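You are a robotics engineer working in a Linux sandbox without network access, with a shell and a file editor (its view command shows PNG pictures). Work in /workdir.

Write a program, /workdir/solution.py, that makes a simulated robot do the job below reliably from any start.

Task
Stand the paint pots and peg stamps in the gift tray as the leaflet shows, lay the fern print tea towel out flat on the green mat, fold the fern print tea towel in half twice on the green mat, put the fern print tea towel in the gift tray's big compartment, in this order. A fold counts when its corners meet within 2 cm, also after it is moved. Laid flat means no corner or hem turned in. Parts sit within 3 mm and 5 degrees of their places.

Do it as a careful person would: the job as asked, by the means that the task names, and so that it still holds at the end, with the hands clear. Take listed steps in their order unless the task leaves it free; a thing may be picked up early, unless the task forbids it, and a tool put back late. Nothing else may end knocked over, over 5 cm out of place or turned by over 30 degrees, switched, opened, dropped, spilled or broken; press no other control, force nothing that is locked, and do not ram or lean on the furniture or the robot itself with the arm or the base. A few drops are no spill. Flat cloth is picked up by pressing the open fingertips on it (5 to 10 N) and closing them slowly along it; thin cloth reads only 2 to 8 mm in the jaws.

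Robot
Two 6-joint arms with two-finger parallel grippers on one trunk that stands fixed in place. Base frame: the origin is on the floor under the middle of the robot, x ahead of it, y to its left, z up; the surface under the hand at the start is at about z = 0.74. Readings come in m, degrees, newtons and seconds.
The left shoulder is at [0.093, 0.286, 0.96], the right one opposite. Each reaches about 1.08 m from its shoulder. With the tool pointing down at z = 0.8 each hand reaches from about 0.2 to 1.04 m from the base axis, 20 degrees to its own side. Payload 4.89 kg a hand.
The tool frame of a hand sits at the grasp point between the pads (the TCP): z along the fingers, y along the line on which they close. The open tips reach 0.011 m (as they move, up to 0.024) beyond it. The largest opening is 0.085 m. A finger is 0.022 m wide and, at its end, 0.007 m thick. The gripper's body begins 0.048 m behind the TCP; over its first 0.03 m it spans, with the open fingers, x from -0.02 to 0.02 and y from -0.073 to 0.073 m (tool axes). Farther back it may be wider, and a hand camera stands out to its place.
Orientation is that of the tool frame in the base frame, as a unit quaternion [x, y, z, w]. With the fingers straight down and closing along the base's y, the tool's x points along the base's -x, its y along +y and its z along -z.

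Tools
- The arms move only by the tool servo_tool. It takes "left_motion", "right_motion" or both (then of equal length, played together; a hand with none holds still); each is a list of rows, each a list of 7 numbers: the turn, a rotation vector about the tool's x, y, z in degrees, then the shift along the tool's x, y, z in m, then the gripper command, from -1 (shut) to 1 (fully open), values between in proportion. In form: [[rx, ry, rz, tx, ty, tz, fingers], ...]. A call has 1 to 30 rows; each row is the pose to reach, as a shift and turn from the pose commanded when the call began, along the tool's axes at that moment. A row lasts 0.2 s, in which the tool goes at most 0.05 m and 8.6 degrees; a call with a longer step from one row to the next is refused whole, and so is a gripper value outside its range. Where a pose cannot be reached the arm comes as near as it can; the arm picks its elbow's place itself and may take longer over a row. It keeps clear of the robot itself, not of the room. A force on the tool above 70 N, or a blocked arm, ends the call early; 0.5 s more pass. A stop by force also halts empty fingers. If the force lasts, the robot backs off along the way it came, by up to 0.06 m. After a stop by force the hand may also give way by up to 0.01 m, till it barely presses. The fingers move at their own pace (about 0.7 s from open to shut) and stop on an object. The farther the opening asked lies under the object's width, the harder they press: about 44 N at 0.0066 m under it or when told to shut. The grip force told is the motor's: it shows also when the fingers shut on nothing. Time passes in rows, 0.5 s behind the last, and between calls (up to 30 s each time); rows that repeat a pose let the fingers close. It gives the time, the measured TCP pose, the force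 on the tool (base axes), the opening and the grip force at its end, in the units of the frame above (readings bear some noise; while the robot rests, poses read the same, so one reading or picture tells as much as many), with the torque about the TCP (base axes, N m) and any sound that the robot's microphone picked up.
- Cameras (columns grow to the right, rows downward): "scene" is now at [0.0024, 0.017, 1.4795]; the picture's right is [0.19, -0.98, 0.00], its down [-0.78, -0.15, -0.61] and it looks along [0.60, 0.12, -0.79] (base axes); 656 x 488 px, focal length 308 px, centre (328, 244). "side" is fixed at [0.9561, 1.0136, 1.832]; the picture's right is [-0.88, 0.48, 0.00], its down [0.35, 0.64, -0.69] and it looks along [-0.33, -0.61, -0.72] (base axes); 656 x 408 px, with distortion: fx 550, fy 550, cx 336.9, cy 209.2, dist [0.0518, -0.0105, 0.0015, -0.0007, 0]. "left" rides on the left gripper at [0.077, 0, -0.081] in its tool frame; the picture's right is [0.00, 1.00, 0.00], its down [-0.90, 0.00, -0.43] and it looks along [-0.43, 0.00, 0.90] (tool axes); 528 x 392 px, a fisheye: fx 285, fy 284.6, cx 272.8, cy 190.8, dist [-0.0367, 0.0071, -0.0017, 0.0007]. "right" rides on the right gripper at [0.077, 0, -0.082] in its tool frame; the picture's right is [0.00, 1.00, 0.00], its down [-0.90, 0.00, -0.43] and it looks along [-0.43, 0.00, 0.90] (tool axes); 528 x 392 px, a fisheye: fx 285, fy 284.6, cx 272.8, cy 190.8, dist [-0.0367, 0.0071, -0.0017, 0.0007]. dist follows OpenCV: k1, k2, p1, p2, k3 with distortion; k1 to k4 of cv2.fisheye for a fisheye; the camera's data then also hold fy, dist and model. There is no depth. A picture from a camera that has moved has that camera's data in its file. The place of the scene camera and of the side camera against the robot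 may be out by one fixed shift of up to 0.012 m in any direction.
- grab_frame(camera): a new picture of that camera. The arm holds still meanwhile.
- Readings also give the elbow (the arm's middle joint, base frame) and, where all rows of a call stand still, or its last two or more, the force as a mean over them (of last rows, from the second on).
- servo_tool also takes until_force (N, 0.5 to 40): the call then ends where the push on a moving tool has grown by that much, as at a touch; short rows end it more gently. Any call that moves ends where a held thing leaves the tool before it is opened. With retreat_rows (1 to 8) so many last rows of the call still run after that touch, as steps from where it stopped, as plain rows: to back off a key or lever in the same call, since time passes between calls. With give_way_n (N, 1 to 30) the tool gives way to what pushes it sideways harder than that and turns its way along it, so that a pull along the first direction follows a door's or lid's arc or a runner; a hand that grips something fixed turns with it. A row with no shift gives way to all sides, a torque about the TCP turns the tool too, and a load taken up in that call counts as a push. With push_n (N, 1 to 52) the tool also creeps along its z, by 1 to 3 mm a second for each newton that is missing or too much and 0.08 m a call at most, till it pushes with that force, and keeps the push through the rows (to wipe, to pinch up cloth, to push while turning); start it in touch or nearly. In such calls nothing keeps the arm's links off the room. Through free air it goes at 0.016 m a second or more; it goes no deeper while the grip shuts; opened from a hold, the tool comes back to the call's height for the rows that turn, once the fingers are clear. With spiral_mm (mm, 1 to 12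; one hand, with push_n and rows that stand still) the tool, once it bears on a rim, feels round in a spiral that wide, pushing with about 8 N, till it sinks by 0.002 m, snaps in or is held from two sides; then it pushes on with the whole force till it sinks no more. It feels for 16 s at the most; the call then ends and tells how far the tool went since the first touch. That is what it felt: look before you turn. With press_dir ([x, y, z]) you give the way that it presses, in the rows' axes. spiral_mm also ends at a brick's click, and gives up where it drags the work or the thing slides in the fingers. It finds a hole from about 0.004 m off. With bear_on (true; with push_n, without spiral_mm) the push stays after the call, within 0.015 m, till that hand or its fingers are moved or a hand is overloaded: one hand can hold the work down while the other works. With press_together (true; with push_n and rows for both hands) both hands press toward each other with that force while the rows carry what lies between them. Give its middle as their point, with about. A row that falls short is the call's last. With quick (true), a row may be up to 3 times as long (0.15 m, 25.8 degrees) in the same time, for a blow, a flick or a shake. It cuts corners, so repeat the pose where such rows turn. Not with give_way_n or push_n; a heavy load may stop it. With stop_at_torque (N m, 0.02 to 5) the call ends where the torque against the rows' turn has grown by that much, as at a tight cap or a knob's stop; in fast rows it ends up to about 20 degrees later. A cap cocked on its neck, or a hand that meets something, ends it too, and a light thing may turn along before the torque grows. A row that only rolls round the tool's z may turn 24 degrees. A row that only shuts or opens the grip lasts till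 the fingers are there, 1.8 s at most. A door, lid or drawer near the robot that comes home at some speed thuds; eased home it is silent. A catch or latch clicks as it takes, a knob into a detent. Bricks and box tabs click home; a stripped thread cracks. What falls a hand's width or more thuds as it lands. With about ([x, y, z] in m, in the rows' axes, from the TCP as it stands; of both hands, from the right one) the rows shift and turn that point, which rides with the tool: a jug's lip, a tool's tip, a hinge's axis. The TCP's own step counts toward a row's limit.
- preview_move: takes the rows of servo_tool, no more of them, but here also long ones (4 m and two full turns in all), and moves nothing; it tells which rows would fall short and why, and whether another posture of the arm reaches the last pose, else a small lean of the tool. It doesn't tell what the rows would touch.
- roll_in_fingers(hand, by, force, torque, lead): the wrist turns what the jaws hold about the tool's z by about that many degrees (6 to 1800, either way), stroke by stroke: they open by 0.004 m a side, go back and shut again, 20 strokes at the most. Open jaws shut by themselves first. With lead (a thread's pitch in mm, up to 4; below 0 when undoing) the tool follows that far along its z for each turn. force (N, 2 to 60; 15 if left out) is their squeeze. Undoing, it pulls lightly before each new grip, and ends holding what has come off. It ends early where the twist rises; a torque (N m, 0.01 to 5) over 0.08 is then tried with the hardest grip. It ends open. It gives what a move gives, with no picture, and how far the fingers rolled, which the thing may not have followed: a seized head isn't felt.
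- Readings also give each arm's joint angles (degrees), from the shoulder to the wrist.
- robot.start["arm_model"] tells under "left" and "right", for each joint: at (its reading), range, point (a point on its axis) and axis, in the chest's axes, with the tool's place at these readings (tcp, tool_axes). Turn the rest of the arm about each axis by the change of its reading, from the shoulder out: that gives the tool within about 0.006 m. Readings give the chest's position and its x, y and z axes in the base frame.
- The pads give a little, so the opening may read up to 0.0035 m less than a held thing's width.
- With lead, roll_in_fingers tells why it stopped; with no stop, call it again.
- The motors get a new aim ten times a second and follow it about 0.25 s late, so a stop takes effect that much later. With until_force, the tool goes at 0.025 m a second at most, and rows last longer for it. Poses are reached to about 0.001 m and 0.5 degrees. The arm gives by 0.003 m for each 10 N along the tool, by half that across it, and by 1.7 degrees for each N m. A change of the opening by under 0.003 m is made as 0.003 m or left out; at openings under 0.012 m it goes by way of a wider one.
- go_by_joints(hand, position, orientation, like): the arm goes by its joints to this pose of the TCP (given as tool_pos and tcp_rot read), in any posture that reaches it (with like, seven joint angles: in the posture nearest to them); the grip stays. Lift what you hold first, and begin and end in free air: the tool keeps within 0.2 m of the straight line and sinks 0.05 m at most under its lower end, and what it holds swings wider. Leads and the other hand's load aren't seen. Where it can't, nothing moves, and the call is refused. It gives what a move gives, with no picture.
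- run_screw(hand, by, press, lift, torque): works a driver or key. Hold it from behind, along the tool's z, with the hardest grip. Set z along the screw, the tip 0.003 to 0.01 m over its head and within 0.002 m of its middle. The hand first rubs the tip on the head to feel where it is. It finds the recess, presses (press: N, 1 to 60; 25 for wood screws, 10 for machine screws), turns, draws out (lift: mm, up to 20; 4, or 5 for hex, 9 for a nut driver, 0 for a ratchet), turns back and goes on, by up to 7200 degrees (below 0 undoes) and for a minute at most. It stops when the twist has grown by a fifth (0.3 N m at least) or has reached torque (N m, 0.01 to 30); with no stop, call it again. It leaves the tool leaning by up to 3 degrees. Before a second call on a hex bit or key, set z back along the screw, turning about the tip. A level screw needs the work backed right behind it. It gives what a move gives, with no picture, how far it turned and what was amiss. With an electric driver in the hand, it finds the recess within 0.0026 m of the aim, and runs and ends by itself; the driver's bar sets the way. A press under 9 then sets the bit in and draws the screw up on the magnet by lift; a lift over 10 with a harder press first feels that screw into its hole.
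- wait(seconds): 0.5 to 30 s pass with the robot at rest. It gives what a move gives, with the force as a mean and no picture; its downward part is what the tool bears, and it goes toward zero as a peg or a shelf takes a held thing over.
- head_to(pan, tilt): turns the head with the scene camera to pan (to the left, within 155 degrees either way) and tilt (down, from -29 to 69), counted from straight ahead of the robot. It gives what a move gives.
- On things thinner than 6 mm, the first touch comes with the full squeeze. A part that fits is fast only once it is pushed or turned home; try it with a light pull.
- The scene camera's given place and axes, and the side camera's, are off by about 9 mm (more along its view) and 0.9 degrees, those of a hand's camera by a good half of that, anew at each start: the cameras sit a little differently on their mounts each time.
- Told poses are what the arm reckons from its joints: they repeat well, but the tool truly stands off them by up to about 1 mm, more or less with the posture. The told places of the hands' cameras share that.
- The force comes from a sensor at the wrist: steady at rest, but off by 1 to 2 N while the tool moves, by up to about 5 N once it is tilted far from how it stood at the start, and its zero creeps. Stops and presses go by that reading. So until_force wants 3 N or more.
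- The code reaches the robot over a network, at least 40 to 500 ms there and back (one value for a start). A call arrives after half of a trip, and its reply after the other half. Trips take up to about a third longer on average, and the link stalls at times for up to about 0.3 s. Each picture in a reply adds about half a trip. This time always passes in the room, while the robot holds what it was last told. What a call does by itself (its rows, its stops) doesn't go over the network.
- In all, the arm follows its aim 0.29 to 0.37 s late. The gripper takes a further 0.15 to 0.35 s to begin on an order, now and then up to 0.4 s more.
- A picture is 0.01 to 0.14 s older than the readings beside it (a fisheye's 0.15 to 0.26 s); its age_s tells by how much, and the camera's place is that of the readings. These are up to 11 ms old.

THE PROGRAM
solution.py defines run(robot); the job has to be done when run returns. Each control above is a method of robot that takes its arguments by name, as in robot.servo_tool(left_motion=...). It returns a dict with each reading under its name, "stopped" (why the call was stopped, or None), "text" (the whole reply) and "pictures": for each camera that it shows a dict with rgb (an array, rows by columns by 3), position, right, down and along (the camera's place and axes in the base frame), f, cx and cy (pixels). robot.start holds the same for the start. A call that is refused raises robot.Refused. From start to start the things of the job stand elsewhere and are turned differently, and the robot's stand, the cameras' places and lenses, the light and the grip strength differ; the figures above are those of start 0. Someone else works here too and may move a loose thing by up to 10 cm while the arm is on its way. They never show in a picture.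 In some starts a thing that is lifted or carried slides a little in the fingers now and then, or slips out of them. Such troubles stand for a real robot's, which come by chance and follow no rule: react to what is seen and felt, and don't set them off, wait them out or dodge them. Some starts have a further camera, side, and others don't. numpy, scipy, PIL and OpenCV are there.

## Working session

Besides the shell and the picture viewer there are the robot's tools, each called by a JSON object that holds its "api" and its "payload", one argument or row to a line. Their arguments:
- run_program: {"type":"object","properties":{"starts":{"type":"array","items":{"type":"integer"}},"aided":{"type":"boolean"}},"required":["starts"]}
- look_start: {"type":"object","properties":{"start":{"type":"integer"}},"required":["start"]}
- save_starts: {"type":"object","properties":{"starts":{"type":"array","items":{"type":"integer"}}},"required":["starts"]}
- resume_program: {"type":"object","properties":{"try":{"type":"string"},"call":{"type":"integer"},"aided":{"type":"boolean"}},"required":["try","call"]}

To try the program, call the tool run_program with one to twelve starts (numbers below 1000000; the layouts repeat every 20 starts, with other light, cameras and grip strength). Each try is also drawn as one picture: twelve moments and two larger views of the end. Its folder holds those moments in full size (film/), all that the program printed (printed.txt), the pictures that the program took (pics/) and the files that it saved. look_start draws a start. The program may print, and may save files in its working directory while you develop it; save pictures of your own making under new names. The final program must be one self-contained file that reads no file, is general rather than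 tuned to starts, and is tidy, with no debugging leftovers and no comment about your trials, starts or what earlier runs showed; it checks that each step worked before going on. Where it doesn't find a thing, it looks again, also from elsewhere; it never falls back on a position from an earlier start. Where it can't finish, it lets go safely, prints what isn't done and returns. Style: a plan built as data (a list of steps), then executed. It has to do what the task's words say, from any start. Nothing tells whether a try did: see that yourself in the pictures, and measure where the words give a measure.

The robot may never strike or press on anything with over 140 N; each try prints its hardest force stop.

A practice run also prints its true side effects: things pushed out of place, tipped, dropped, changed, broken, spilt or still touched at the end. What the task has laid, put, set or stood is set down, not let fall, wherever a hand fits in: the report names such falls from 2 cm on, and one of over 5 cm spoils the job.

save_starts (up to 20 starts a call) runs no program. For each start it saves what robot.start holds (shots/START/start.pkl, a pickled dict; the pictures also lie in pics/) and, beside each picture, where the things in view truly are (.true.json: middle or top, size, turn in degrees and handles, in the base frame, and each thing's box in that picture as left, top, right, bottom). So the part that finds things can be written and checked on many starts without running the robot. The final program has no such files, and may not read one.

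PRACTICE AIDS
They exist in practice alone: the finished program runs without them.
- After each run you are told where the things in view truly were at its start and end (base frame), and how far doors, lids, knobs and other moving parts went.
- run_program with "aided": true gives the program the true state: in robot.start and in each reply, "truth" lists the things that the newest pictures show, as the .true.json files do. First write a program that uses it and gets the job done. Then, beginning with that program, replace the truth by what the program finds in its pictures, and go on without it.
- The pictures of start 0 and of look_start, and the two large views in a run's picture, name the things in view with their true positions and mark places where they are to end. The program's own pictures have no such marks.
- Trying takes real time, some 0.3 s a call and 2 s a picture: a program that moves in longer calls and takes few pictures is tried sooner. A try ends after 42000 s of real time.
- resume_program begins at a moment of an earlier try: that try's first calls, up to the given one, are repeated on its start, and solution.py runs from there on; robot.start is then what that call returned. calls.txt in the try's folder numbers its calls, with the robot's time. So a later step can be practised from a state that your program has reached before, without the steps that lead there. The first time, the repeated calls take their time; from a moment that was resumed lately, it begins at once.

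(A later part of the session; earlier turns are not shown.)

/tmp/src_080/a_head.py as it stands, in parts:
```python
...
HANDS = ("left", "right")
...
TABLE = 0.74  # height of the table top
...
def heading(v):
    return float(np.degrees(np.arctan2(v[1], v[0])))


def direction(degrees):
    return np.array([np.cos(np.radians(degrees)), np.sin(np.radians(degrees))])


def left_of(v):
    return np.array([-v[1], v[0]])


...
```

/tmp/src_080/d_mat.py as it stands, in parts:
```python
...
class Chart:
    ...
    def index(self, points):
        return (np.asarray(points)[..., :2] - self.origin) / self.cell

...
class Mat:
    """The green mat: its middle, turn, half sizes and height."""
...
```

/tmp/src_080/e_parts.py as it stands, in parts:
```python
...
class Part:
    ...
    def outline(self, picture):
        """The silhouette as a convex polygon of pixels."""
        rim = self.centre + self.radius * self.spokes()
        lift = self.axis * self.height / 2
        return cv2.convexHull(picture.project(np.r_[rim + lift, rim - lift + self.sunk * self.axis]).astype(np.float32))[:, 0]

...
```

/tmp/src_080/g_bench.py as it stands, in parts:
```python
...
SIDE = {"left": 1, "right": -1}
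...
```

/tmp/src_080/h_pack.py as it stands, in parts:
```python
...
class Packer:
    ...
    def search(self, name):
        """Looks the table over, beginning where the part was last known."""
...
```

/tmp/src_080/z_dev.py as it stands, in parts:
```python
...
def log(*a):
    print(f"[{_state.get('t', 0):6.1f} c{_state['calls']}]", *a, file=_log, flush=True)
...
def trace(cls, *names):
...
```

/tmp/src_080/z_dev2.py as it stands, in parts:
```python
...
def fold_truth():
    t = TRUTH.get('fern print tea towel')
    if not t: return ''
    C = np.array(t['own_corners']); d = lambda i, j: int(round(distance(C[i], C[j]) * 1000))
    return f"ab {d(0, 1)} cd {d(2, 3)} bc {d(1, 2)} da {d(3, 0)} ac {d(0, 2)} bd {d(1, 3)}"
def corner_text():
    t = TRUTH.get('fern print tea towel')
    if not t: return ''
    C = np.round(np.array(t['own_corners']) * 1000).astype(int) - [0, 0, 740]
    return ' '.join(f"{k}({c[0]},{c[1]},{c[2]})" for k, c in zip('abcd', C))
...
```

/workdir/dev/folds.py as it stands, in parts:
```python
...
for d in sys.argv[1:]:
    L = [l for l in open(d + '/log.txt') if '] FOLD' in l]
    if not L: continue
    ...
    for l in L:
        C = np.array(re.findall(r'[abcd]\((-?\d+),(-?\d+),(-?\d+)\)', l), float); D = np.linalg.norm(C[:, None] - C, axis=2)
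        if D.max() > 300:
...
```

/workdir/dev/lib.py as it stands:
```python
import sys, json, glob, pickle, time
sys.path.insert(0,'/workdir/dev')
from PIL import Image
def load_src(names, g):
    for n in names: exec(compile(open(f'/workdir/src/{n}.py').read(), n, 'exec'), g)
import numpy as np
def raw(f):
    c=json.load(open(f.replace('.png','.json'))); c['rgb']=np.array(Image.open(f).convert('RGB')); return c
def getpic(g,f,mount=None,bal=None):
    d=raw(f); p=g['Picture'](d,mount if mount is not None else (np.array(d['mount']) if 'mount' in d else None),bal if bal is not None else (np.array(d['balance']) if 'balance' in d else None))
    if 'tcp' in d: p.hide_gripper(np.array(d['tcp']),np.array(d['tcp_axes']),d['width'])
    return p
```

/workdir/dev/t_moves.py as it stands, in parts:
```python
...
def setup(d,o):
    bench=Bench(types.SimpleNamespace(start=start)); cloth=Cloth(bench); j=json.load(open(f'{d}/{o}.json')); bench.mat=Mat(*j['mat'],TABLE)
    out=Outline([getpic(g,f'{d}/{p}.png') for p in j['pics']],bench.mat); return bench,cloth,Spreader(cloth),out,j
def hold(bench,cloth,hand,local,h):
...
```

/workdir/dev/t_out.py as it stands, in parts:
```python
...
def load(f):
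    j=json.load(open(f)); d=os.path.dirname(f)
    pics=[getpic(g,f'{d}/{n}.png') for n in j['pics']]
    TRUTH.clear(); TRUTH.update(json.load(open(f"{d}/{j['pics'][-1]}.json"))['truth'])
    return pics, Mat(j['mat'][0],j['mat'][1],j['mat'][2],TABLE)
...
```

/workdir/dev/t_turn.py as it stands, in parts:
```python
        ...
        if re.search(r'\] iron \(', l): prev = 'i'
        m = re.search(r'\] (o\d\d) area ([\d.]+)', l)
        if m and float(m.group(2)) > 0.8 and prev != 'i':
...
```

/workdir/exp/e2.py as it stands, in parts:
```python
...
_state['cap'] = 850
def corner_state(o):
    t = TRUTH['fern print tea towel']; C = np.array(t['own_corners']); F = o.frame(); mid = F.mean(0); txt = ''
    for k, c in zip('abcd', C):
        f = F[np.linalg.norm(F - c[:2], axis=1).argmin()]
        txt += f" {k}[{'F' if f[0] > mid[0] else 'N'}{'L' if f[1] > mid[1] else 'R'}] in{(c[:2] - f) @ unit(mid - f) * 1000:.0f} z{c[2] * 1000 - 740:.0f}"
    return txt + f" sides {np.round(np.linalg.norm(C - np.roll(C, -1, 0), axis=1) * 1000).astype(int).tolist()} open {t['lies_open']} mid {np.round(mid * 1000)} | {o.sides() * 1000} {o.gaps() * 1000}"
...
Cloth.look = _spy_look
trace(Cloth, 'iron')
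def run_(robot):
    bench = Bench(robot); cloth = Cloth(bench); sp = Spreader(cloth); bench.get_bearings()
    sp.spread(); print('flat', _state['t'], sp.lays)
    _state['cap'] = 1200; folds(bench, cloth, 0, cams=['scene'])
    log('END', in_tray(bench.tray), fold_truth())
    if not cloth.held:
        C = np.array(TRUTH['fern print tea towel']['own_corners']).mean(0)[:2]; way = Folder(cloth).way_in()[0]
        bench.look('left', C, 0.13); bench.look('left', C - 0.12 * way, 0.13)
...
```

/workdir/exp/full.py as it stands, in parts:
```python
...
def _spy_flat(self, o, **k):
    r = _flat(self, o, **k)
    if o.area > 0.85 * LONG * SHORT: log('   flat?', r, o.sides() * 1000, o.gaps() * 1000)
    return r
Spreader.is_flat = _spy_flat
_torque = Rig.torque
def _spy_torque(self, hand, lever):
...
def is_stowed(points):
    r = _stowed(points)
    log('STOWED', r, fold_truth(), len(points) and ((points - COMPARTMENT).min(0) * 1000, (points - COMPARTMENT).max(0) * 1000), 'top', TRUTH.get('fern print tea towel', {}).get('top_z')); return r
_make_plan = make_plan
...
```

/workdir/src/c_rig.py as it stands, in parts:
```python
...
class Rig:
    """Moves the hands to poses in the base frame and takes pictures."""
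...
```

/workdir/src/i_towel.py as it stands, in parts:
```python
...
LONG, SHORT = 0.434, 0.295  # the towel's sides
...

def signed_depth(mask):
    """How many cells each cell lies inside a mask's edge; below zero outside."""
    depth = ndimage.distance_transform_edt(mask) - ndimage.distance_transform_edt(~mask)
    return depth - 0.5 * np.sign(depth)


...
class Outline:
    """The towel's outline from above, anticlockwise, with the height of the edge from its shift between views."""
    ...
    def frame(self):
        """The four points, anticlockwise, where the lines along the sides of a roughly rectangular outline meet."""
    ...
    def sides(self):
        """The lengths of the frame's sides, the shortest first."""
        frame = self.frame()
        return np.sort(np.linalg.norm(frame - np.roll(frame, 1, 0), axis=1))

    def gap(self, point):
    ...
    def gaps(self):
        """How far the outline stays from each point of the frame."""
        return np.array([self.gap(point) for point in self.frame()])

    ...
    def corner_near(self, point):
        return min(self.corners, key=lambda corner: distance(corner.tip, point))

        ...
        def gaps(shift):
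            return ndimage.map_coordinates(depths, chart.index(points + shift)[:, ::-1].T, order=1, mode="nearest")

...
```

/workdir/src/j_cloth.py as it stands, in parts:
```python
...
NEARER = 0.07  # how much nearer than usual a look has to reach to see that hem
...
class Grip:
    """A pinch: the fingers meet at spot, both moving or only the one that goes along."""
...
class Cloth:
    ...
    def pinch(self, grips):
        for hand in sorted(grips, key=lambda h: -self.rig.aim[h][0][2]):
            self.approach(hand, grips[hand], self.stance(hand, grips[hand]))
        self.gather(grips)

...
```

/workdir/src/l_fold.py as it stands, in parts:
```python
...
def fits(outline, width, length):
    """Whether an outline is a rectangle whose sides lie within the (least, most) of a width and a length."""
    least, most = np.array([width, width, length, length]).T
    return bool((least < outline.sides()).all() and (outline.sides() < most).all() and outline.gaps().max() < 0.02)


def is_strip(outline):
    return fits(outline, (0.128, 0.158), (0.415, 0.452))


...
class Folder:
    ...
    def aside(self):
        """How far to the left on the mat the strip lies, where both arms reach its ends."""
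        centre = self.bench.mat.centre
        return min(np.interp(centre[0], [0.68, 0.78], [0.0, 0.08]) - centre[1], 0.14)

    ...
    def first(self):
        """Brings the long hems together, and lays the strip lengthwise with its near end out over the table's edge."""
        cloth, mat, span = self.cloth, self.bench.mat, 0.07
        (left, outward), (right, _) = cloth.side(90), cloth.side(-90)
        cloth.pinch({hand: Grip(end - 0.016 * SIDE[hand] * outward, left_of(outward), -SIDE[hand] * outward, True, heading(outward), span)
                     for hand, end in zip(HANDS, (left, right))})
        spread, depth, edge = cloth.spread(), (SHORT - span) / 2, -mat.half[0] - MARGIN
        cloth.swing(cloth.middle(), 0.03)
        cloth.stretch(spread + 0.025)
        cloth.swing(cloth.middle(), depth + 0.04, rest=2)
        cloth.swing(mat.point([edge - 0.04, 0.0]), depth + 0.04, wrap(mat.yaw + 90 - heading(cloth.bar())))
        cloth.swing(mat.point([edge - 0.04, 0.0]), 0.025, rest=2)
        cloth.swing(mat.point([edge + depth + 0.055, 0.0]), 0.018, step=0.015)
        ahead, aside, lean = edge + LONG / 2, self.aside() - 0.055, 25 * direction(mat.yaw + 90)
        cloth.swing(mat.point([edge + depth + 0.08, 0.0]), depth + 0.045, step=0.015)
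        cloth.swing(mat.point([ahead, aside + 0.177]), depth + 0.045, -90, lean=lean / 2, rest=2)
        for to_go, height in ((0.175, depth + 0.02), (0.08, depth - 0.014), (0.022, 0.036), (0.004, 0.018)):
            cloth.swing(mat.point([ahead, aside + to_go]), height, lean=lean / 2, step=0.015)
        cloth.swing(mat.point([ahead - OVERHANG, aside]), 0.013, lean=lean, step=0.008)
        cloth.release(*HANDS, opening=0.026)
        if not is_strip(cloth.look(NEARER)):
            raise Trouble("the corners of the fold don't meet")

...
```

View /workdir/dev/m.png

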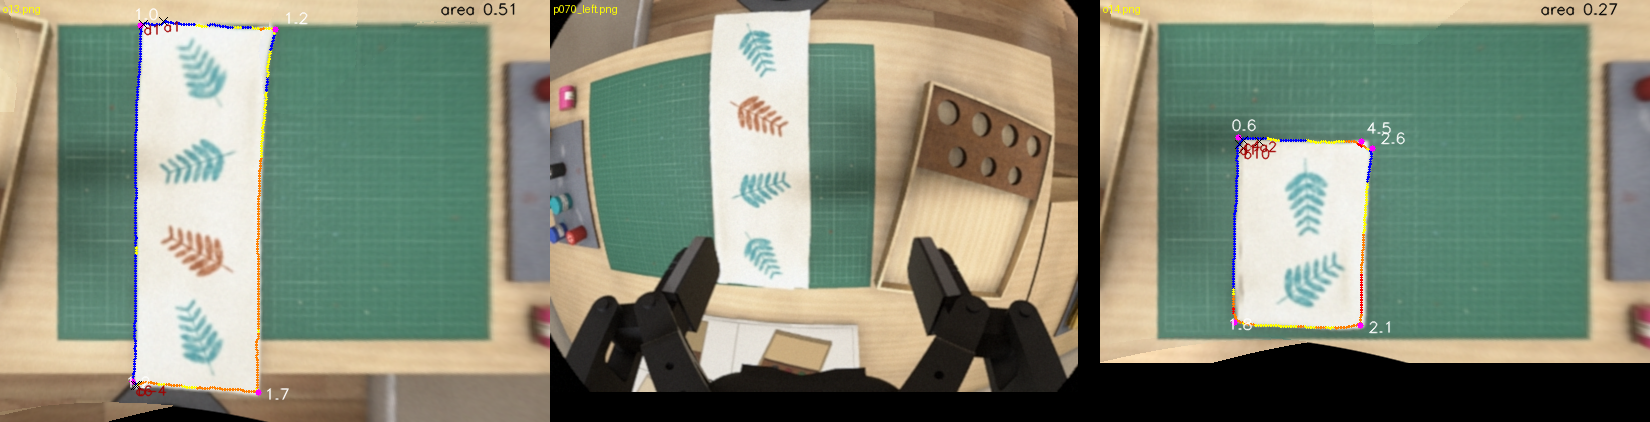

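```bash
cd /workdir && cat > dev/t_ends.py <<'EOF'
import re, sys
from t_moves import *
for d in sys.argv[1:]:
    out = []; name = None; n = 0
    for l in open(d + '/log.txt'):
        m = re.search(r'\] (o\d\d) area ([\d.]+)', l)
        if m: name = m.group(1)
        if '] FOLD' in l and n < 2:
            n += 1; j = json.load(open(f'{d}/{name}.json')); mat = Mat(*j['mat'], TABLE)
            o = Outline([getpic(g, f'{d}/{p}.png') for p in j['pics']], mat, NEARER if n == 1 else 0)
            F = o.frame(); P = np.array([o.corner_near(f).tip for f in F]); S = np.sort(np.linalg.norm(P - np.roll(P, 1, 0), axis=1))
            C = np.array(re.findall(r'[abcd]\((-?\d+),(-?\d+),(-?\d+)\)', l), float); far = C[np.argsort(C[:, 0])[2:]] if n == 1 else C
            out.append(f"{np.ptp(far, axis=0).astype(int).tolist()} frame{np.round(o.sides() * 1000).astype(int).tolist()} tips{np.round(S * 1000).astype(int).tolist()}".replace(', ', ' '))
    if out: print(d[5:].replace('_start', '/'), ' | '.join(out))
EOF
python dev/t_ends.py runs/07[34]_*
```

```text
073/81 [3 10 1] frame[148 149 433 439] tips[148 152 426 440] | [11 13 7] frame[153 154 221 222] tips[151 153 221 221]
073/83 [1 6 1] frame[149 149 430 439] tips[147 148 433 434] | [3 13 8] frame[153 154 220 223] tips[154 155 220 221]
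073/84 [2 4 6] frame[137 138 432 443] tips[125 139 435 448] | [12 9 9] frame[133 140 220 220] tips[136 139 217 220]
073/87 [1 7 3] frame[136 142 427 442] tips[135 142 431 435] | [5 7 10] frame[139 139 221 223] tips[138 142 221 222]
073/89 [0 4 9] frame[135 137 432 444] tips[138 140 431 448] | [8 8 9] frame[138 138 220 220] tips[139 143 216 222]
073/95 [4 5 1] frame[136 137 430 439] tips[133 138 425 436] | [7 9 12] frame[134 142 217 220] tips[137 143 209 221]
073/98 [1 9 2] frame[146 151 435 447] tips[144 152 436 452] | [12 19 13] frame[152 155 222 225] tips[150 155 224 224]
074/83 [3 24 0] frame[145 155 433 435] tips[151 162 427 436] | [10 24 9] frame[152 159 222 223] tips[152 161 213 222]
074/84 [3 3 7] frame[147 152 435 436] tips[147 151 442 448] | [6 7 8] frame[153 153 218 220] tips[154 155 219 221]
074/87 [2 5 4] frame[135 151 434 443] tips[138 145 431 448] | [2 7 11] frame[148 153 221 222] tips[148 151 220 224]
074/89 [4 3 3] frame[137 140 432 446] tips[130 138 439 450] | [3 5 10] frame[139 140 216 219] tips[140 142 214 217]
074/90 [6 4 2] frame[147 150 435 439] tips[146 150 436 442] | [5 7 10] frame[151 151 218 219] tips[151 153 218 220]
074/95 [3 5 8] frame[133 134 427 437] tips[129 133 432 450] | [3 5 5] frame[138 158 207 228] tips[136 154 211 222]
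074/96 [0 3 3] frame[135 138 426 442] tips[135 137 437 438] | [5 6 14] frame[136 137 219 221] tips[138 140 219 222]
074/98 [4 4 3] frame[149 151 430 436] tips[148 151 428 443] | [4 8 5] frame[152 154 219 223] tips[153 159 217 219]
```

```bash
cd /workdir && python - <<'EOF'
p='src/i_towel.py'; s=open(p).read()
s=s.replace('''        frame = self.frame()
        return np.sort(np.linalg.norm(frame - np.roll(frame, 1, 0), axis=1))
''','''        return side_lengths(self.frame())
''').replace('''def signed_depth(mask):''','''def side_lengths(polygon):
    return np.sort(np.linalg.norm(polygon - np.roll(polygon, 1, 0), axis=1))


def signed_depth(mask):''')
open(p,'w').write(s)
p='src/l_fold.py'; s=open(p).read()
s=s.replace('''    return fits(outline, (0.128, 0.158), (0.415, 0.452))
''','''    ends = side_lengths([outline.corner_near(point).tip for point in outline.frame()])[:2]
    return fits(outline, (0.126, 0.158), (0.415, 0.452)) and ends.max() < 0.158
''')
s=s.replace('''        cloth.pinch({hand: Grip(end - 0.016 * SIDE[hand] * outward, left_of(outward), -SIDE[hand] * outward, True, heading(outward), span)
                     for hand, end in zip(HANDS, (left, right))})
''','''        cloth.pinch({hand: Grip(end - 0.016 * SIDE[hand] * outward, left_of(outward), -SIDE[hand] * outward, True, heading(outward), span)
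                     for hand, end in zip(HANDS, (left, right) + 0.002 * left_of(outward))})
''')
s=s.replace('''        ahead, aside, lean = edge + LONG / 2, self.aside() - 0.055, 25 * direction(mat.yaw + 90)
''','''        ahead, aside = edge + LONG / 2, self.aside() - 0.055
        lean = np.interp(mat.centre[0], [0.68, 0.76], [12.5, 0.0]) * direction(mat.yaw + 90)
''').replace("lean=lean / 2","lean=lean").replace("0.013, lean=lean, step=0.008)","0.014, lean=0.6 * lean + 17 * direction(mat.yaw + 90), step=0.008)")
open(p,'w').write(s)
s=open('exp/full.py').read()
e=open('exp/e2.py').read()
s=s.replace("_torque = Rig.torque", e[e.index("def corner_state"):e.index("def run_(")].replace("trace(Cloth, 'iron')","trace(Cloth, 'iron'); trace(Spreader, 'turn_over')")+"_state['cap'] = 1900\n_torque = Rig.torque")
s=s.replace("    if o.area > 0.85 * LONG * SHORT: log('   flat?', r, o.sides() * 1000, o.gaps() * 1000)\n","")
s=s.replace("log('STOWED', r, fold_truth(),","log('FOLD', fold_truth(), corner_text()); log('STOWED', r, fold_truth(),")
open('exp/full.py','w').write(s)
EOF
sed -n '/def first/,/def far_end/p' src/l_fold.py; ./build.sh exp/full.py
```

```text
    def first(self):
        """Brings the long hems together, and lays the strip lengthwise with its near end out over the table's edge."""
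        cloth, mat, span = self.cloth, self.bench.mat, 0.07
        (left, outward), (right, _) = cloth.side(90), cloth.side(-90)
        cloth.pinch({hand: Grip(end - 0.016 * SIDE[hand] * outward, left_of(outward), -SIDE[hand] * outward, True, heading(outward), span)
                     for hand, end in zip(HANDS, (left, right) + 0.002 * left_of(outward))})
        spread, depth, edge = cloth.spread(), (SHORT - span) / 2, -mat.half[0] - MARGIN
        cloth.swing(cloth.middle(), 0.03)
        cloth.stretch(spread + 0.025)
        cloth.swing(cloth.middle(), depth + 0.04, rest=2)
        cloth.swing(mat.point([edge - 0.04, 0.0]), depth + 0.04, wrap(mat.yaw + 90 - heading(cloth.bar())))
        cloth.swing(mat.point([edge - 0.04, 0.0]), 0.025, rest=2)
        cloth.swing(mat.point([edge + depth + 0.055, 0.0]), 0.018, step=0.015)
        ahead, aside = edge + LONG / 2, self.aside() - 0.055
        lean = np.interp(mat.centre[0], [0.68, 0.76], [12.5, 0.0]) * direction(mat.yaw + 90)
        cloth.swing(mat.point([edge + depth + 0.08, 0.0]), depth + 0.045, step=0.015)
        cloth.swing(mat.point([ahead, aside + 0.177]), depth + 0.045, -90, lean=lean, rest=2)
        for to_go, height in ((0.175, depth + 0.02), (0.08, depth - 0.014), (0.022, 0.036), (0.004, 0.018)):
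            cloth.swing(mat.point([ahead, aside + to_go]), height, lean=lean, step=0.015)
        cloth.swing(mat.point([ahead - OVERHANG, aside]), 0.014, lean=0.6 * lean + 17 * direction(mat.yaw + 90), step=0.008)
        cloth.release(*HANDS, opening=0.026)
        if not is_strip(cloth.look(NEARER)):
            raise Trouble("the corners of the fold don't meet")

    def far_end_shift(self, far, way, drawn):
ATTR? outline min 554
2456 solution.py
```

{"api": "run_program", "payload": {
  "starts": [100,101,102,105,106,108,111,112,113,114,117,119],
  "aided": true
}}

```text
start 100: the program ran to its end; ended at 1450 s after 692 calls; force stops 0; side effects: none; picture: runs/085_start100/film.png
truly, at the start (base frame, m): gift tray middle [0.612, 0.49, 0.754], turned -98.0 degrees; teal fabric paint pot middle [0.612, -0.24, 0.771], turned -87.0 degrees; yellow fabric paint pot middle [0.47, -0.307, 0.771], turned 51.0 degrees; pink fabric paint pot middle [0.712, -0.329, 0.771], turned -5.0 degrees; blue fabric paint pot middle [0.679, -0.273, 0.771], turned -115.0 degrees; green peg stamp middle [0.555, -0.323, 0.771], turned 93.0 degrees; red peg stamp middle [0.611, -0.309, 0.771], turned 152.0 degrees; black peg stamp middle [0.55, -0.243, 0.771], turned 173.0 degrees; fern print tea towel middle [0.574, 0.0, 0.761], its own corners [[0.685, 0.059, 0.75], [0.612, -0.033, 0.741], [0.479, -0.048, 0.741], [0.48, 0.116, 0.744]], 24% lying open; green mat top [0.575, 0.07, 0.74], turned -90.0 degrees; gift tray's big compartment top [0.552, 0.498, 0.745], turned -98.0 degrees; small parts board middle [0.584, -0.281, 0.744], turned -87.0 degrees; gift set leaflet middle [0.901, 0.068, 0.873], turned -89.0 degrees
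truly, at the end (base frame, m): gift tray middle [0.612, 0.49, 0.754], turned -98.0 degrees; teal fabric paint pot middle [0.747, 0.563, 0.767], turned -86.0 degrees; yellow fabric paint pot middle [0.739, 0.504, 0.767], turned 96.0 degrees; pink fabric paint pot middle [0.73, 0.443, 0.767], turned 41.0 degrees; blue fabric paint pot middle [0.723, 0.385, 0.767], turned -70.0 degrees; green peg stamp middle [0.684, 0.542, 0.767], turned 94.0 degrees; red peg stamp middle [0.675, 0.482, 0.767], turned -178.0 degrees; black peg stamp middle [0.667, 0.422, 0.767], turned -158.0 degrees; fern print tea towel middle [0.574, -0.012, 0.744], its own corners [[0.681, 0.056, 0.747], [0.676, 0.059, 0.741], [0.678, 0.056, 0.741], [0.678, 0.05, 0.757]], 25% lying open; green mat top [0.575, 0.07, 0.74], turned -90.0 degrees; gift tray's big compartment top [0.552, 0.499, 0.745], turned -98.0 degrees; small parts board middle [0.585, -0.281, 0.744], turned -87.0 degrees; gift set leaflet middle [0.901, 0.068, 0.873], turned -89.0 degrees
the towel isn't in the fingers; looking again
CRASH UnboundLocalError: cannot access local variable 'cloth' where it is not associated with a value
t 1449.7 real 3998

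start 101: the program ran to its end; ended at 1232 s after 690 calls; force stops 0; side effects: none; picture: runs/085_start101/film.png
truly, at the start (base frame, m): gift tray middle [0.741, 0.354, 0.754], turned -82.0 degrees; teal fabric paint pot middle [0.872, -0.479, 0.771], turned -79.0 degrees; yellow fabric paint pot middle [0.606, -0.507, 0.758], turned 84.0 degrees; pink fabric paint pot middle [0.614, -0.401, 0.758], turned -90.0 degrees; blue fabric paint pot middle [0.802, -0.499, 0.771], turned 179.0 degrees; green peg stamp middle [0.753, -0.48, 0.771], turned 90.0 degrees; red peg stamp middle [0.877, -0.412, 0.771], turned -120.0 degrees; black peg stamp middle [0.776, -0.392, 0.771], turned -137.0 degrees; fern print tea towel middle [0.816, -0.126, 0.76], its own corners [[0.923, -0.08, 0.748], [0.858, -0.169, 0.741], [0.746, -0.212, 0.741], [0.753, 0.009, 0.741]], 24% lying open; green mat top [0.775, -0.08, 0.74], turned -90.0 degrees; gift tray's big compartment top [0.682, 0.346, 0.745], turned -82.0 degrees; small parts board middle [0.785, -0.44, 0.744], turned -90.0 degrees
truly, at the end (base frame, m): gift tray middle [0.741, 0.354, 0.754], turned -82.0 degrees; teal fabric paint pot middle [0.853, 0.46, 0.767], turned -80.0 degrees; yellow fabric paint pot middle [0.861, 0.4, 0.767], turned 135.0 degrees; pink fabric paint pot middle [0.869, 0.341, 0.767], turned -76.0 degrees; blue fabric paint pot middle [0.877, 0.281, 0.767], turned -162.0 degrees; green peg stamp middle [0.797, 0.423, 0.767], turned 90.0 degrees; red peg stamp middle [0.804, 0.362, 0.767], turned -150.0 degrees; black peg stamp middle [0.813, 0.304, 0.767], turned -167.0 degrees; fern print tea towel middle [0.71, 0.051, 0.746], its own corners [[0.812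, 0.123, 0.742], [0.81, 0.125, 0.743], [0.812, 0.121, 0.754], [0.811, 0.12, 0.741]], 25% lying open; green mat top [0.775, -0.08, 0.74], turned -90.0 degrees; gift tray's big compartment top [0.682, 0.346, 0.745], turned -82.0 degrees; small parts board middle [0.785, -0.44, 0.744], turned -90.0 degrees
the towel isn't in the fingers; looking again
the fingers didn't get hold of the towel; looking again
CRASH UnboundLocalError: cannot access local variable 'cloth' where it is not associated with a value
t 1231.5 real 3135

start 102: the program ran to its end; ended at 1131 s after 538 calls; force stops 0; side effects: none; picture: runs/085_start102/film.png
truly, at the start (base frame, m): gift tray middle [0.713, 0.503, 0.754], turned 99.0 degrees; teal fabric paint pot middle [0.766, -0.251, 0.771], turned -86.0 degrees; yellow fabric paint pot middle [0.865, -0.352, 0.771], turned -64.0 degrees; pink fabric paint pot middle [0.57, -0.189, 0.758], turned -134.0 degrees; blue fabric paint pot middle [0.799, -0.337, 0.771], turned -36.0 degrees; green peg stamp middle [0.711, -0.335, 0.771], turned 94.0 degrees; red peg stamp middle [0.831, -0.246, 0.771], turned 134.0 degrees; black peg stamp middle [0.716, -0.273, 0.771], turned 118.0 degrees; fern print tea towel middle [0.766, 0.024, 0.76], its own corners [[0.873, 0.07, 0.748], [0.808, -0.019, 0.741], [0.696, -0.062, 0.741], [0.703, 0.159, 0.741]], 24% lying open; green mat top [0.725, 0.07, 0.74], turned -90.0 degrees; gift tray's big compartment top [0.772, 0.512, 0.745], turned 99.0 degrees; small parts board middle [0.739, -0.293, 0.744], turned -86.0 degrees
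truly, at the end (base frame, m): gift tray middle [0.713, 0.503, 0.754], turned 99.0 degrees; teal fabric paint pot middle [0.605, 0.395, 0.767], turned -86.0 degrees; yellow fabric paint pot middle [0.595, 0.453, 0.767], turned -141.0 degrees; pink fabric paint pot middle [0.587, 0.514, 0.767], turned 164.0 degrees; blue fabric paint pot middle [0.577, 0.573, 0.767], turned -81.0 degrees; green peg stamp middle [0.66, 0.433, 0.767], turned 95.0 degrees; red peg stamp middle [0.649, 0.492, 0.767], turned -174.0 degrees; black peg stamp middle [0.641, 0.552, 0.767], turned 163.0 degrees; fern print tea towel middle [0.687, 0.027, 0.744], its own corners [[0.786, 0.097, 0.742], [0.798, 0.094, 0.741], [0.798, 0.09, 0.744], [0.787, 0.095, 0.741]], 24% lying open; green mat top [0.725, 0.07, 0.74], turned -90.0 degrees; gift tray's big compartment top [0.772, 0.512, 0.745], turned 99.0 degrees; small parts board middle [0.74, -0.293, 0.744], turned -86.0 degrees; gift set leaflet middle [1.061, 0.05, 0.873], turned -93.0 degrees
the yellow pot didn't get there; looking again
CRASH UnboundLocalError: cannot access local variable 'cloth' where it is not associated with a value
t 1129.9 real 2274

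start 105: the program ran to its end; ended at 1138 s after 575 calls; force stops 0; side effects: none; picture: runs/085_start105/film.png
truly, at the start (base frame, m): gift tray middle [0.717, 0.508, 0.754], turned -102.0 degrees; teal fabric paint pot middle [0.715, -0.25, 0.771], turned -90.0 degrees; yellow fabric paint pot middle [0.81, -0.259, 0.771], turned 40.0 degrees; pink fabric paint pot middle [0.505, -0.364, 0.758], turned 93.0 degrees; blue fabric paint pot middle [0.78, -0.33, 0.771], turned -90.0 degrees; green peg stamp middle [0.653, -0.33, 0.771], turned 90.0 degrees; red peg stamp middle [0.705, -0.333, 0.771], turned -127.0 degrees; black peg stamp middle [0.664, -0.268, 0.771], turned 125.0 degrees; fern print tea towel middle [0.716, 0.024, 0.76], its own corners [[0.823, 0.07, 0.748], [0.758, -0.019, 0.741], [0.646, -0.062, 0.741], [0.653, 0.159, 0.741]], 24% lying open; green mat top [0.675, 0.07, 0.74], turned -90.0 degrees; gift tray's big compartment top [0.658, 0.52, 0.745], turned -102.0 degrees; small parts board middle [0.685, -0.29, 0.744], turned -90.0 degrees
truly, at the end (base frame, m): gift tray middle [0.717, 0.508, 0.754], turned -102.0 degrees; teal fabric paint pot middle [0.858, 0.571, 0.767], turned -90.0 degrees; yellow fabric paint pot middle [0.845, 0.512, 0.767], turned 71.0 degrees; pink fabric paint pot middle [0.833, 0.453, 0.767], turned 56.0 degrees; blue fabric paint pot middle [0.82, 0.394, 0.767], turned -60.0 degrees; green peg stamp middle [0.792, 0.554, 0.767], turned 90.0 degrees; red peg stamp middle [0.78, 0.495, 0.767], turned -63.0 degrees; black peg stamp middle [0.768, 0.436, 0.767], turned 170.0 degrees; fern print tea towel middle [0.675, -0.01, 0.744], its own corners [[0.778, 0.056, 0.741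], [0.778, 0.053, 0.752], [0.783, 0.06, 0.746], [0.778, 0.06, 0.743]], 26% lying open; green mat top [0.675, 0.07, 0.74], turned -90.0 degrees; gift tray's big compartment top [0.658, 0.52, 0.745], turned -102.0 degrees; small parts board middle [0.685, -0.29, 0.744], turned -90.0 degrees; gift set leaflet middle [1.017, 0.054, 0.873], turned -80.0 degrees
the fingers didn't get hold of the towel; looking again
CRASH UnboundLocalError: cannot access local variable 'cloth' where it is not associated with a value
t 1137.3 real 3002

start 106: the program ran to its end; ended at 800 s after 431 calls; force stops 0; side effects: none; picture: runs/085_start106/film.png
truly, at the start (base frame, m): gift tray middle [0.829, 0.452, 0.754], turned -99.0 degrees; teal fabric paint pot middle [0.787, -0.298, 0.771], turned -89.0 degrees; yellow fabric paint pot middle [0.723, -0.286, 0.771], turned -81.0 degrees; pink fabric paint pot middle [0.607, -0.312, 0.758], turned 93.0 degrees; blue fabric paint pot middle [0.88, -0.38, 0.771], turned -90.0 degrees; green peg stamp middle [0.817, -0.364, 0.771], turned 75.0 degrees; red peg stamp middle [0.88, -0.3, 0.771], turned 130.0 degrees; black peg stamp middle [0.765, -0.36, 0.771], turned -113.0 degrees; fern print tea towel middle [0.816, -0.026, 0.76], its own corners [[0.923, 0.02, 0.748], [0.858, -0.069, 0.741], [0.746, -0.112, 0.741], [0.753, 0.109, 0.741]], 24% lying open; green mat top [0.775, 0.02, 0.74], turned -90.0 degrees; gift tray's big compartment top [0.77, 0.462, 0.745], turned -99.0 degrees
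truly, at the end (base frame, m): gift tray middle [0.829, 0.452, 0.754], turned -99.0 degrees; teal fabric paint pot middle [0.967, 0.522, 0.767], turned -91.0 degrees; yellow fabric paint pot middle [0.957, 0.461, 0.767], turned -171.0 degrees; pink fabric paint pot middle [0.948, 0.404, 0.767], turned 74.0 degrees; blue fabric paint pot middle [0.937, 0.343, 0.767], turned -30.0 degrees; green peg stamp middle [0.903, 0.502, 0.767], turned 76.0 degrees; red peg stamp middle [0.894, 0.443, 0.767], turned 160.0 degrees; black peg stamp middle [0.882, 0.383, 0.767], turned -83.0 degrees; fern print tea towel middle [0.716, 0.062, 0.745], its own corners [[0.815, 0.124, 0.741], [0.818, 0.131, 0.749], [0.822, 0.14, 0.741], [0.812, 0.136, 0.743]], 26% lying open; green mat top [0.775, 0.02, 0.74], turned -90.0 degrees; gift tray's big compartment top [0.77, 0.462, 0.745], turned -99.0 degrees; small parts board middle [0.785, -0.34, 0.744], turned -90.0 degrees; gift set leaflet middle [1.111, -0.015, 0.873], turned -88.0 degrees
CRASH UnboundLocalError: cannot access local variable 'cloth' where it is not associated with a value
t 800.2 real 1729

start 108: the program ran to its end; ended at 1076 s after 582 calls; force stops 0; side effects: none; picture: runs/085_start108/film.png
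truly, at the start (base frame, m): gift tray middle [0.841, 0.408, 0.754], turned 87.0 degrees; teal fabric paint pot middle [0.815, -0.35, 0.771], turned -90.0 degrees; yellow fabric paint pot middle [0.676, -0.521, 0.758], turned 177.0 degrees; pink fabric paint pot middle [0.611, -0.338, 0.758], turned -92.0 degrees; blue fabric paint pot middle [0.848, -0.469, 0.771], turned 28.0 degrees; green peg stamp middle [0.789, -0.444, 0.771], turned 111.0 degrees; red peg stamp middle [0.88, -0.35, 0.771], turned 130.0 degrees; black peg stamp middle [0.748, -0.339, 0.771], turned 160.0 degrees; fern print tea towel middle [0.756, -0.104, 0.759], its own corners [[0.861, -0.022, 0.758], [0.814, -0.134, 0.741], [0.706, -0.188, 0.741], [0.668, 0.026, 0.741]], 31% lying open; green mat top [0.775, -0.03, 0.74], turned -90.0 degrees; gift tray's big compartment top [0.901, 0.405, 0.745], turned 87.0 degrees; small parts board middle [0.785, -0.39, 0.744], turned -90.0 degrees
truly, at the end (base frame, m): gift tray middle [0.841, 0.407, 0.754], turned 87.0 degrees; teal fabric paint pot middle [0.713, 0.323, 0.767], turned -117.0 degrees; yellow fabric paint pot middle [0.717, 0.383, 0.767], turned -179.0 degrees; pink fabric paint pot middle [0.719, 0.443, 0.767], turned -31.0 degrees; blue fabric paint pot middle [0.722, 0.503, 0.767], turned -18.0 degrees; green peg stamp middle [0.775, 0.351, 0.767], turned 112.0 degrees; red peg stamp middle [0.778, 0.41, 0.767], turned 70.0 degrees; black peg stamp middle [0.78, 0.471, 0.767], turned 95.0 degrees; fern print tea towel middle [0.713, 0.064, 0.744], its own corners [[0.82, 0.129, 0.741], [0.81, 0.134, 0.747], [0.808, 0.142, 0.741], [0.818, 0.136, 0.743]], 26% lying open; green mat top [0.775, -0.03, 0.74], turned -90.0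 degrees; gift tray's big compartment top [0.901, 0.405, 0.745], turned 87.0 degrees; small parts board middle [0.785, -0.39, 0.744], turned -90.0 degrees
the teal pot didn't get there; looking again
the yellow pot didn't get there; looking again
the pink pot didn't get there; looking again
CRASH UnboundLocalError: cannot access local variable 'cloth' where it is not associated with a value
t 1075.9 real 2150

start 111: the program ran to its end; ended at 1168 s after 610 calls; force stops 0; side effects: none; picture: runs/085_start111/film.png
truly, at the start (base frame, m): gift tray middle [0.735, 0.531, 0.754], turned -90.0 degrees; teal fabric paint pot middle [0.824, -0.255, 0.771], turned -98.0 degrees; yellow fabric paint pot middle [0.672, -0.213, 0.771], turned -126.0 degrees; pink fabric paint pot middle [0.56, -0.255, 0.758], turned -85.0 degrees; blue fabric paint pot middle [0.707, -0.297, 0.771], turned 85.0 degrees; green peg stamp middle [0.761, -0.305, 0.771], turned 65.0 degrees; red peg stamp middle [0.829, -0.349, 0.771], turned -16.0 degrees; black peg stamp middle [0.735, -0.358, 0.771], turned -67.0 degrees; fern print tea towel middle [0.766, 0.024, 0.76], its own corners [[0.873, 0.07, 0.748], [0.808, -0.019, 0.741], [0.696, -0.062, 0.741], [0.703, 0.159, 0.741]], 24% lying open; green mat top [0.725, 0.07, 0.74], turned -90.0 degrees; gift tray's big compartment top [0.675, 0.531, 0.745], turned -90.0 degrees; small parts board middle [0.735, -0.29, 0.744], turned -90.0 degrees
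truly, at the end (base frame, m): gift tray middle [0.735, 0.531, 0.754], turned -90.0 degrees; teal fabric paint pot middle [0.86, 0.621, 0.767], turned -95.0 degrees; yellow fabric paint pot middle [0.86, 0.56, 0.767], turned 147.0 degrees; pink fabric paint pot middle [0.86, 0.501, 0.767], turned -132.0 degrees; blue fabric paint pot middle [0.86, 0.44, 0.767], turned 38.0 degrees; green peg stamp middle [0.8, 0.591, 0.767], turned 64.0 degrees; red peg stamp middle [0.799, 0.532, 0.767], turned -73.0 degrees; black peg stamp middle [0.8, 0.472, 0.767], turned -127.0 degrees; fern print tea towel middle [0.689, 0.026, 0.744], its own corners [[0.788, 0.094, 0.741], [0.795, 0.094, 0.747], [0.797, 0.099, 0.746], [0.789, 0.098, 0.743]], 27% lying open; green mat top [0.725, 0.07, 0.74], turned -90.0 degrees; gift tray's big compartment top [0.675, 0.531, 0.745], turned -90.0 degrees; small parts board middle [0.735, -0.29, 0.744], turned -90.0 degrees; gift set leaflet middle [1.062, 0.087, 0.873], turned -87.0 degrees
the yellow pot didn't get there; looking again
a hand didn't get there with the towel; looking again
CRASH UnboundLocalError: cannot access local variable 'cloth' where it is not associated with a value
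t 1167.2 real 2659

start 112: the program ran to its end; ended at 744 s after 417 calls; force stops 0; side effects: none; picture: runs/085_start112/film.png
truly, at the start (base frame, m): gift tray middle [0.718, 0.428, 0.754], turned -72.0 degrees; teal fabric paint pot middle [0.705, -0.341, 0.771], turned -172.0 degrees; yellow fabric paint pot middle [0.58, -0.443, 0.771], turned 87.0 degrees; pink fabric paint pot middle [0.573, -0.315, 0.771], turned 14.0 degrees; blue fabric paint pot middle [0.774, -0.351, 0.771], turned -33.0 degrees; green peg stamp middle [0.65, -0.383, 0.771], turned 15.0 degrees; red peg stamp middle [0.653, -0.459, 0.771], turned -174.0 degrees; black peg stamp middle [0.717, -0.433, 0.771], turned 82.0 degrees; fern print tea towel middle [0.716, -0.076, 0.76], its own corners [[0.823, -0.03, 0.748], [0.758, -0.119, 0.741], [0.646, -0.162, 0.741], [0.653, 0.059, 0.741]], 24% lying open; green mat top [0.675, -0.03, 0.74], turned -90.0 degrees; gift tray's big compartment top [0.661, 0.409, 0.745], turned -72.0 degrees; small parts board middle [0.685, -0.39, 0.744], turned -90.0 degrees
truly, at the end (base frame, m): gift tray middle [0.719, 0.428, 0.754], turned -72.0 degrees; teal fabric paint pot middle [0.81, 0.552, 0.767], turned -172.0 degrees; yellow fabric paint pot middle [0.828, 0.494, 0.767], turned 57.0 degrees; pink fabric paint pot middle [0.846, 0.437, 0.767], turned -17.0 degrees; blue fabric paint pot middle [0.864, 0.38, 0.767], turned -63.0 degrees; green peg stamp middle [0.761, 0.503, 0.767], turned 26.0 degrees; red peg stamp middle [0.78, 0.448, 0.767], turned 142.0 degrees; black peg stamp middle [0.798, 0.389, 0.767], turned 37.0 degrees; fern print tea towel middle [0.672, -0.014, 0.744], its own corners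 [[0.775, 0.048, 0.741], [0.768, 0.041, 0.748], [0.782, 0.056, 0.749], [0.775, 0.056, 0.743]], 26% lying open; green mat top [0.675, -0.03, 0.74], turned -90.0 degrees; gift tray's big compartment top [0.662, 0.409, 0.745], turned -72.0 degrees; small parts board middle [0.685, -0.39, 0.744], turned -90.0 degrees; gift set leaflet middle [0.998, -0.041, 0.873], turned -92.0 degrees
CRASH UnboundLocalError: cannot access local variable 'cloth' where it is not associated with a value
t 743.4 real 1611

start 113: the program ran to its end; ended at 1902 s after 978 calls; force stops 0; side effects: none; picture: runs/085_start113/film.png
truly, at the start (base frame, m): gift tray middle [0.581, 0.391, 0.754], turned -178.0 degrees; teal fabric paint pot middle [0.615, -0.35, 0.771], turned -90.0 degrees; yellow fabric paint pot middle [0.467, -0.427, 0.771], turned -171.0 degrees; pink fabric paint pot middle [0.409, -0.327, 0.758], turned 93.0 degrees; blue fabric paint pot middle [0.634, -0.424, 0.771], turned -102.0 degrees; green peg stamp middle [0.553, -0.43, 0.771], turned 90.0 degrees; red peg stamp middle [0.68, -0.35, 0.771], turned 130.0 degrees; black peg stamp middle [0.553, -0.35, 0.771], turned 170.0 degrees; fern print tea towel middle [0.616, -0.076, 0.76], its own corners [[0.723, -0.03, 0.748], [0.658, -0.119, 0.741], [0.546, -0.162, 0.741], [0.553, 0.059, 0.741]], 24% lying open; green mat top [0.575, -0.03, 0.74], turned -90.0 degrees; gift tray's big compartment top [0.579, 0.451, 0.745], turned -178.0 degrees; small parts board middle [0.585, -0.39, 0.744], turned -90.0 degrees
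truly, at the end (base frame, m): gift tray middle [0.581, 0.391, 0.754], turned -178.0 degrees; teal fabric paint pot middle [0.674, 0.271, 0.767], turned -95.0 degrees; yellow fabric paint pot middle [0.615, 0.269, 0.767], turned -170.0 degrees; pink fabric paint pot middle [0.555, 0.266, 0.767], turned 118.0 degrees; blue fabric paint pot middle [0.495, 0.265, 0.767], turned -101.0 degrees; green peg stamp middle [0.643, 0.33, 0.767], turned 90.0 degrees; red peg stamp middle [0.583, 0.328, 0.767], turned 131.0 degrees; black peg stamp middle [0.523, 0.326, 0.767], turned 171.0 degrees; fern print tea towel middle [0.571, -0.04, 0.742], its own corners [[0.683, -0.229, 0.77], [0.712, 0.172, 0.753], [0.421, 0.174, 0.743], [0.428, -0.257, 0.745]], 96% lying open; green mat top [0.575, -0.03, 0.74], turned -90.0 degrees; gift tray's big compartment top [0.579, 0.451, 0.745], turned -178.0 degrees; small parts board middle [0.585, -0.39, 0.744], turned -90.0 degrees; gift set leaflet middle [0.9, -0.067, 0.873], turned -95.0 degrees
the pink pot didn't get there; looking again
the towel isn't in the fingers; looking again
the towel isn't in the fingers; looking again
the towel isn't in the fingers; looking again
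the fingers didn't get hold of the towel; looking again
CRASH RuntimeError: CAPPED
t 1902.3 real 5514

start 114: the program ran to its end; ended at 1052 s after 518 calls; force stops 0; side effects: none; picture: runs/085_start114/film.png
truly, at the start (base frame, m): gift tray middle [0.797, 0.433, 0.754], turned 81.0 degrees; teal fabric paint pot middle [0.809, -0.293, 0.771], turned -89.0 degrees; yellow fabric paint pot middle [0.654, -0.375, 0.771], turned -168.0 degrees; pink fabric paint pot middle [0.705, -0.311, 0.771], turned -12.0 degrees; blue fabric paint pot middle [0.876, -0.371, 0.771], turned -89.0 degrees; green peg stamp middle [0.749, -0.374, 0.771], turned 91.0 degrees; red peg stamp middle [0.874, -0.291, 0.771], turned 131.0 degrees; black peg stamp middle [0.825, -0.359, 0.771], turned 72.0 degrees; fern print tea towel middle [0.816, -0.026, 0.76], its own corners [[0.923, 0.02, 0.748], [0.858, -0.069, 0.741], [0.746, -0.112, 0.741], [0.753, 0.109, 0.741]], 24% lying open; green mat top [0.775, 0.02, 0.74], turned -90.0 degrees; gift tray's big compartment top [0.857, 0.423, 0.745], turned 81.0 degrees; small parts board middle [0.78, -0.333, 0.744], turned -89.0 degrees
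truly, at the end (base frame, m): gift tray middle [0.797, 0.433, 0.754], turned 81.0 degrees; teal fabric paint pot middle [0.661, 0.363, 0.767], turned -80.0 degrees; yellow fabric paint pot middle [0.67, 0.423, 0.767], turned -123.0 degrees; pink fabric paint pot middle [0.68, 0.482, 0.767], turned 35.0 degrees; blue fabric paint pot middle [0.688, 0.541, 0.767], turned -44.0 degrees; green peg stamp middle [0.726, 0.383, 0.767], turned 91.0 degrees; red peg stamp middle [0.734, 0.443, 0.767], turned 164.0 degrees; black peg stamp middle [0.744, 0.503, 0.767], turned 102.0 degrees; fern print tea towel middle [0.71, 0.066, 0.745], its own corners [[0.813, 0.129, 0.743], [0.81, 0.132, 0.748], [0.817, 0.137, 0.745], [0.812, 0.14, 0.744]], 27% lying open; green mat top [0.775, 0.02, 0.74], turned -90.0 degrees; gift tray's big compartment top [0.857, 0.423, 0.745], turned 81.0 degrees; small parts board middle [0.78, -0.333, 0.744], turned -89.0 degrees; gift set leaflet middle [1.12, 0.005, 0.873], turned -85.0 degrees
the towel isn't in the fingers; looking again
the towel isn't in the fingers; looking again
CRASH UnboundLocalError: cannot access local variable 'cloth' where it is not associated with a value
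t 1051.1 real 2625

start 117: the program ran to its end; ended at 1213 s after 657 calls; force stops 0; side effects: none; picture: runs/085_start117/film.png
truly, at the start (base frame, m): gift tray middle [0.775, 0.519, 0.754], turned 101.0 degrees; teal fabric paint pot middle [0.765, -0.25, 0.771], turned -90.0 degrees; yellow fabric paint pot middle [0.563, -0.394, 0.758], turned -59.0 degrees; pink fabric paint pot middle [0.617, -0.161, 0.758], turned -4.0 degrees; blue fabric paint pot middle [0.799, -0.335, 0.771], turned -15.0 degrees; green peg stamp middle [0.736, -0.312, 0.771], turned -105.0 degrees; red peg stamp middle [0.7, -0.365, 0.771], turned 138.0 degrees; black peg stamp middle [0.703, -0.25, 0.771], turned 170.0 degrees; fern print tea towel middle [0.703, 0.005, 0.756], its own corners [[0.804, 0.092, 0.741], [0.76, -0.022, 0.741], [0.616, -0.08, 0.741], [0.645, 0.094, 0.753]], 31% lying open; green mat top [0.725, 0.07, 0.74], turned -90.0 degrees; gift tray's big compartment top [0.834, 0.531, 0.745], turned 101.0 degrees; small parts board middle [0.735, -0.29, 0.744], turned -90.0 degrees
truly, at the end (base frame, m): gift tray middle [0.775, 0.519, 0.754], turned 101.0 degrees; teal fabric paint pot middle [0.671, 0.406, 0.767], turned -90.0 degrees; yellow fabric paint pot middle [0.66, 0.465, 0.767], turned -125.0 degrees; pink fabric paint pot middle [0.647, 0.524, 0.767], turned -56.0 degrees; blue fabric paint pot middle [0.636, 0.583, 0.767], turned -60.0 degrees; green peg stamp middle [0.725, 0.448, 0.767], turned -104.0 degrees; red peg stamp middle [0.713, 0.506, 0.767], turned 91.0 degrees; black peg stamp middle [0.701, 0.565, 0.767], turned 125.0 degrees; fern print tea towel middle [0.69, 0.018, 0.745], its own corners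 [[0.794, 0.084, 0.741], [0.794, 0.077, 0.751], [0.794, 0.088, 0.747], [0.793, 0.091, 0.741]], 26% lying open; green mat top [0.725, 0.07, 0.74], turned -90.0 degrees; gift tray's big compartment top [0.834, 0.531, 0.745], turned 101.0 degrees; small parts board middle [0.735, -0.29, 0.744], turned -90.0 degrees; gift set leaflet middle [1.046, 0.075, 0.873], turned -89.0 degrees
the teal pot didn't get there; looking again
the yellow pot didn't get there; looking again
the pink pot didn't get there; looking again
the blue pot didn't get there; looking again
the green stamp didn't get there; looking again
the red stamp didn't get there; looking again
the black stamp didn't get there; looking again
a hand didn't get there with the towel; looking again
a hand didn't get there with the towel; looking again
the towel isn't in the fingers; looking again
CRASH UnboundLocalError: cannot access local variable 'cloth' where it is not associated with a value
t 1212.8 real 3097

start 119: the program ran to its end; ended at 976 s after 467 calls; force stops 0; side effects: none; picture: runs/085_start119/film.png
truly, at the start (base frame, m): gift tray middle [0.719, 0.379, 0.754], turned 89.0 degrees; teal fabric paint pot middle [0.77, -0.436, 0.771], turned 86.0 degrees; yellow fabric paint pot middle [0.641, -0.414, 0.771], turned -130.0 degrees; pink fabric paint pot middle [0.644, -0.312, 0.771], turned -150.0 degrees; blue fabric paint pot middle [0.83, -0.43, 0.771], turned -90.0 degrees; green peg stamp middle [0.703, -0.43, 0.771], turned 90.0 degrees; red peg stamp middle [0.762, -0.351, 0.771], turned -149.0 degrees; black peg stamp middle [0.703, -0.35, 0.771], turned 170.0 degrees; fern print tea towel middle [0.766, -0.076, 0.76], its own corners [[0.873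, -0.03, 0.748], [0.808, -0.119, 0.741], [0.696, -0.162, 0.741], [0.703, 0.059, 0.741]], 24% lying open; green mat top [0.725, -0.03, 0.74], turned -90.0 degrees; gift tray's big compartment top [0.779, 0.378, 0.745], turned 89.0 degrees; small parts board middle [0.735, -0.39, 0.744], turned -90.0 degrees
truly, at the end (base frame, m): gift tray middle [0.719, 0.379, 0.754], turned 89.0 degrees; teal fabric paint pot middle [0.593, 0.292, 0.767], turned 79.0 degrees; yellow fabric paint pot middle [0.595, 0.351, 0.767], turned -175.0 degrees; pink fabric paint pot middle [0.596, 0.411, 0.767], turned 163.0 degrees; blue fabric paint pot middle [0.598, 0.471, 0.767], turned -135.0 degrees; green peg stamp middle [0.654, 0.321, 0.767], turned 90.0 degrees; red peg stamp middle [0.654, 0.38, 0.767], turned 149.0 degrees; black peg stamp middle [0.657, 0.44, 0.767], turned 111.0 degrees; fern print tea towel middle [0.685, 0.016, 0.744], its own corners [[0.79, 0.082, 0.741], [0.787, 0.079, 0.749], [0.794, 0.085, 0.745], [0.791, 0.086, 0.745]], 27% lying open; green mat top [0.725, -0.03, 0.74], turned -90.0 degrees; gift tray's big compartment top [0.779, 0.377, 0.745], turned 89.0 degrees; small parts board middle [0.735, -0.39, 0.744], turned -90.0 degrees; gift set leaflet middle [1.056, 0.025, 0.873], turned -87.0 degrees
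the fingers didn't get hold of the towel; looking again
the towel isn't in the fingers; looking again
the fingers didn't get hold of the towel; looking again
CRASH UnboundLocalError: cannot access local variable 'cloth' where it is not associated with a value
t 975.3 real 2307
```

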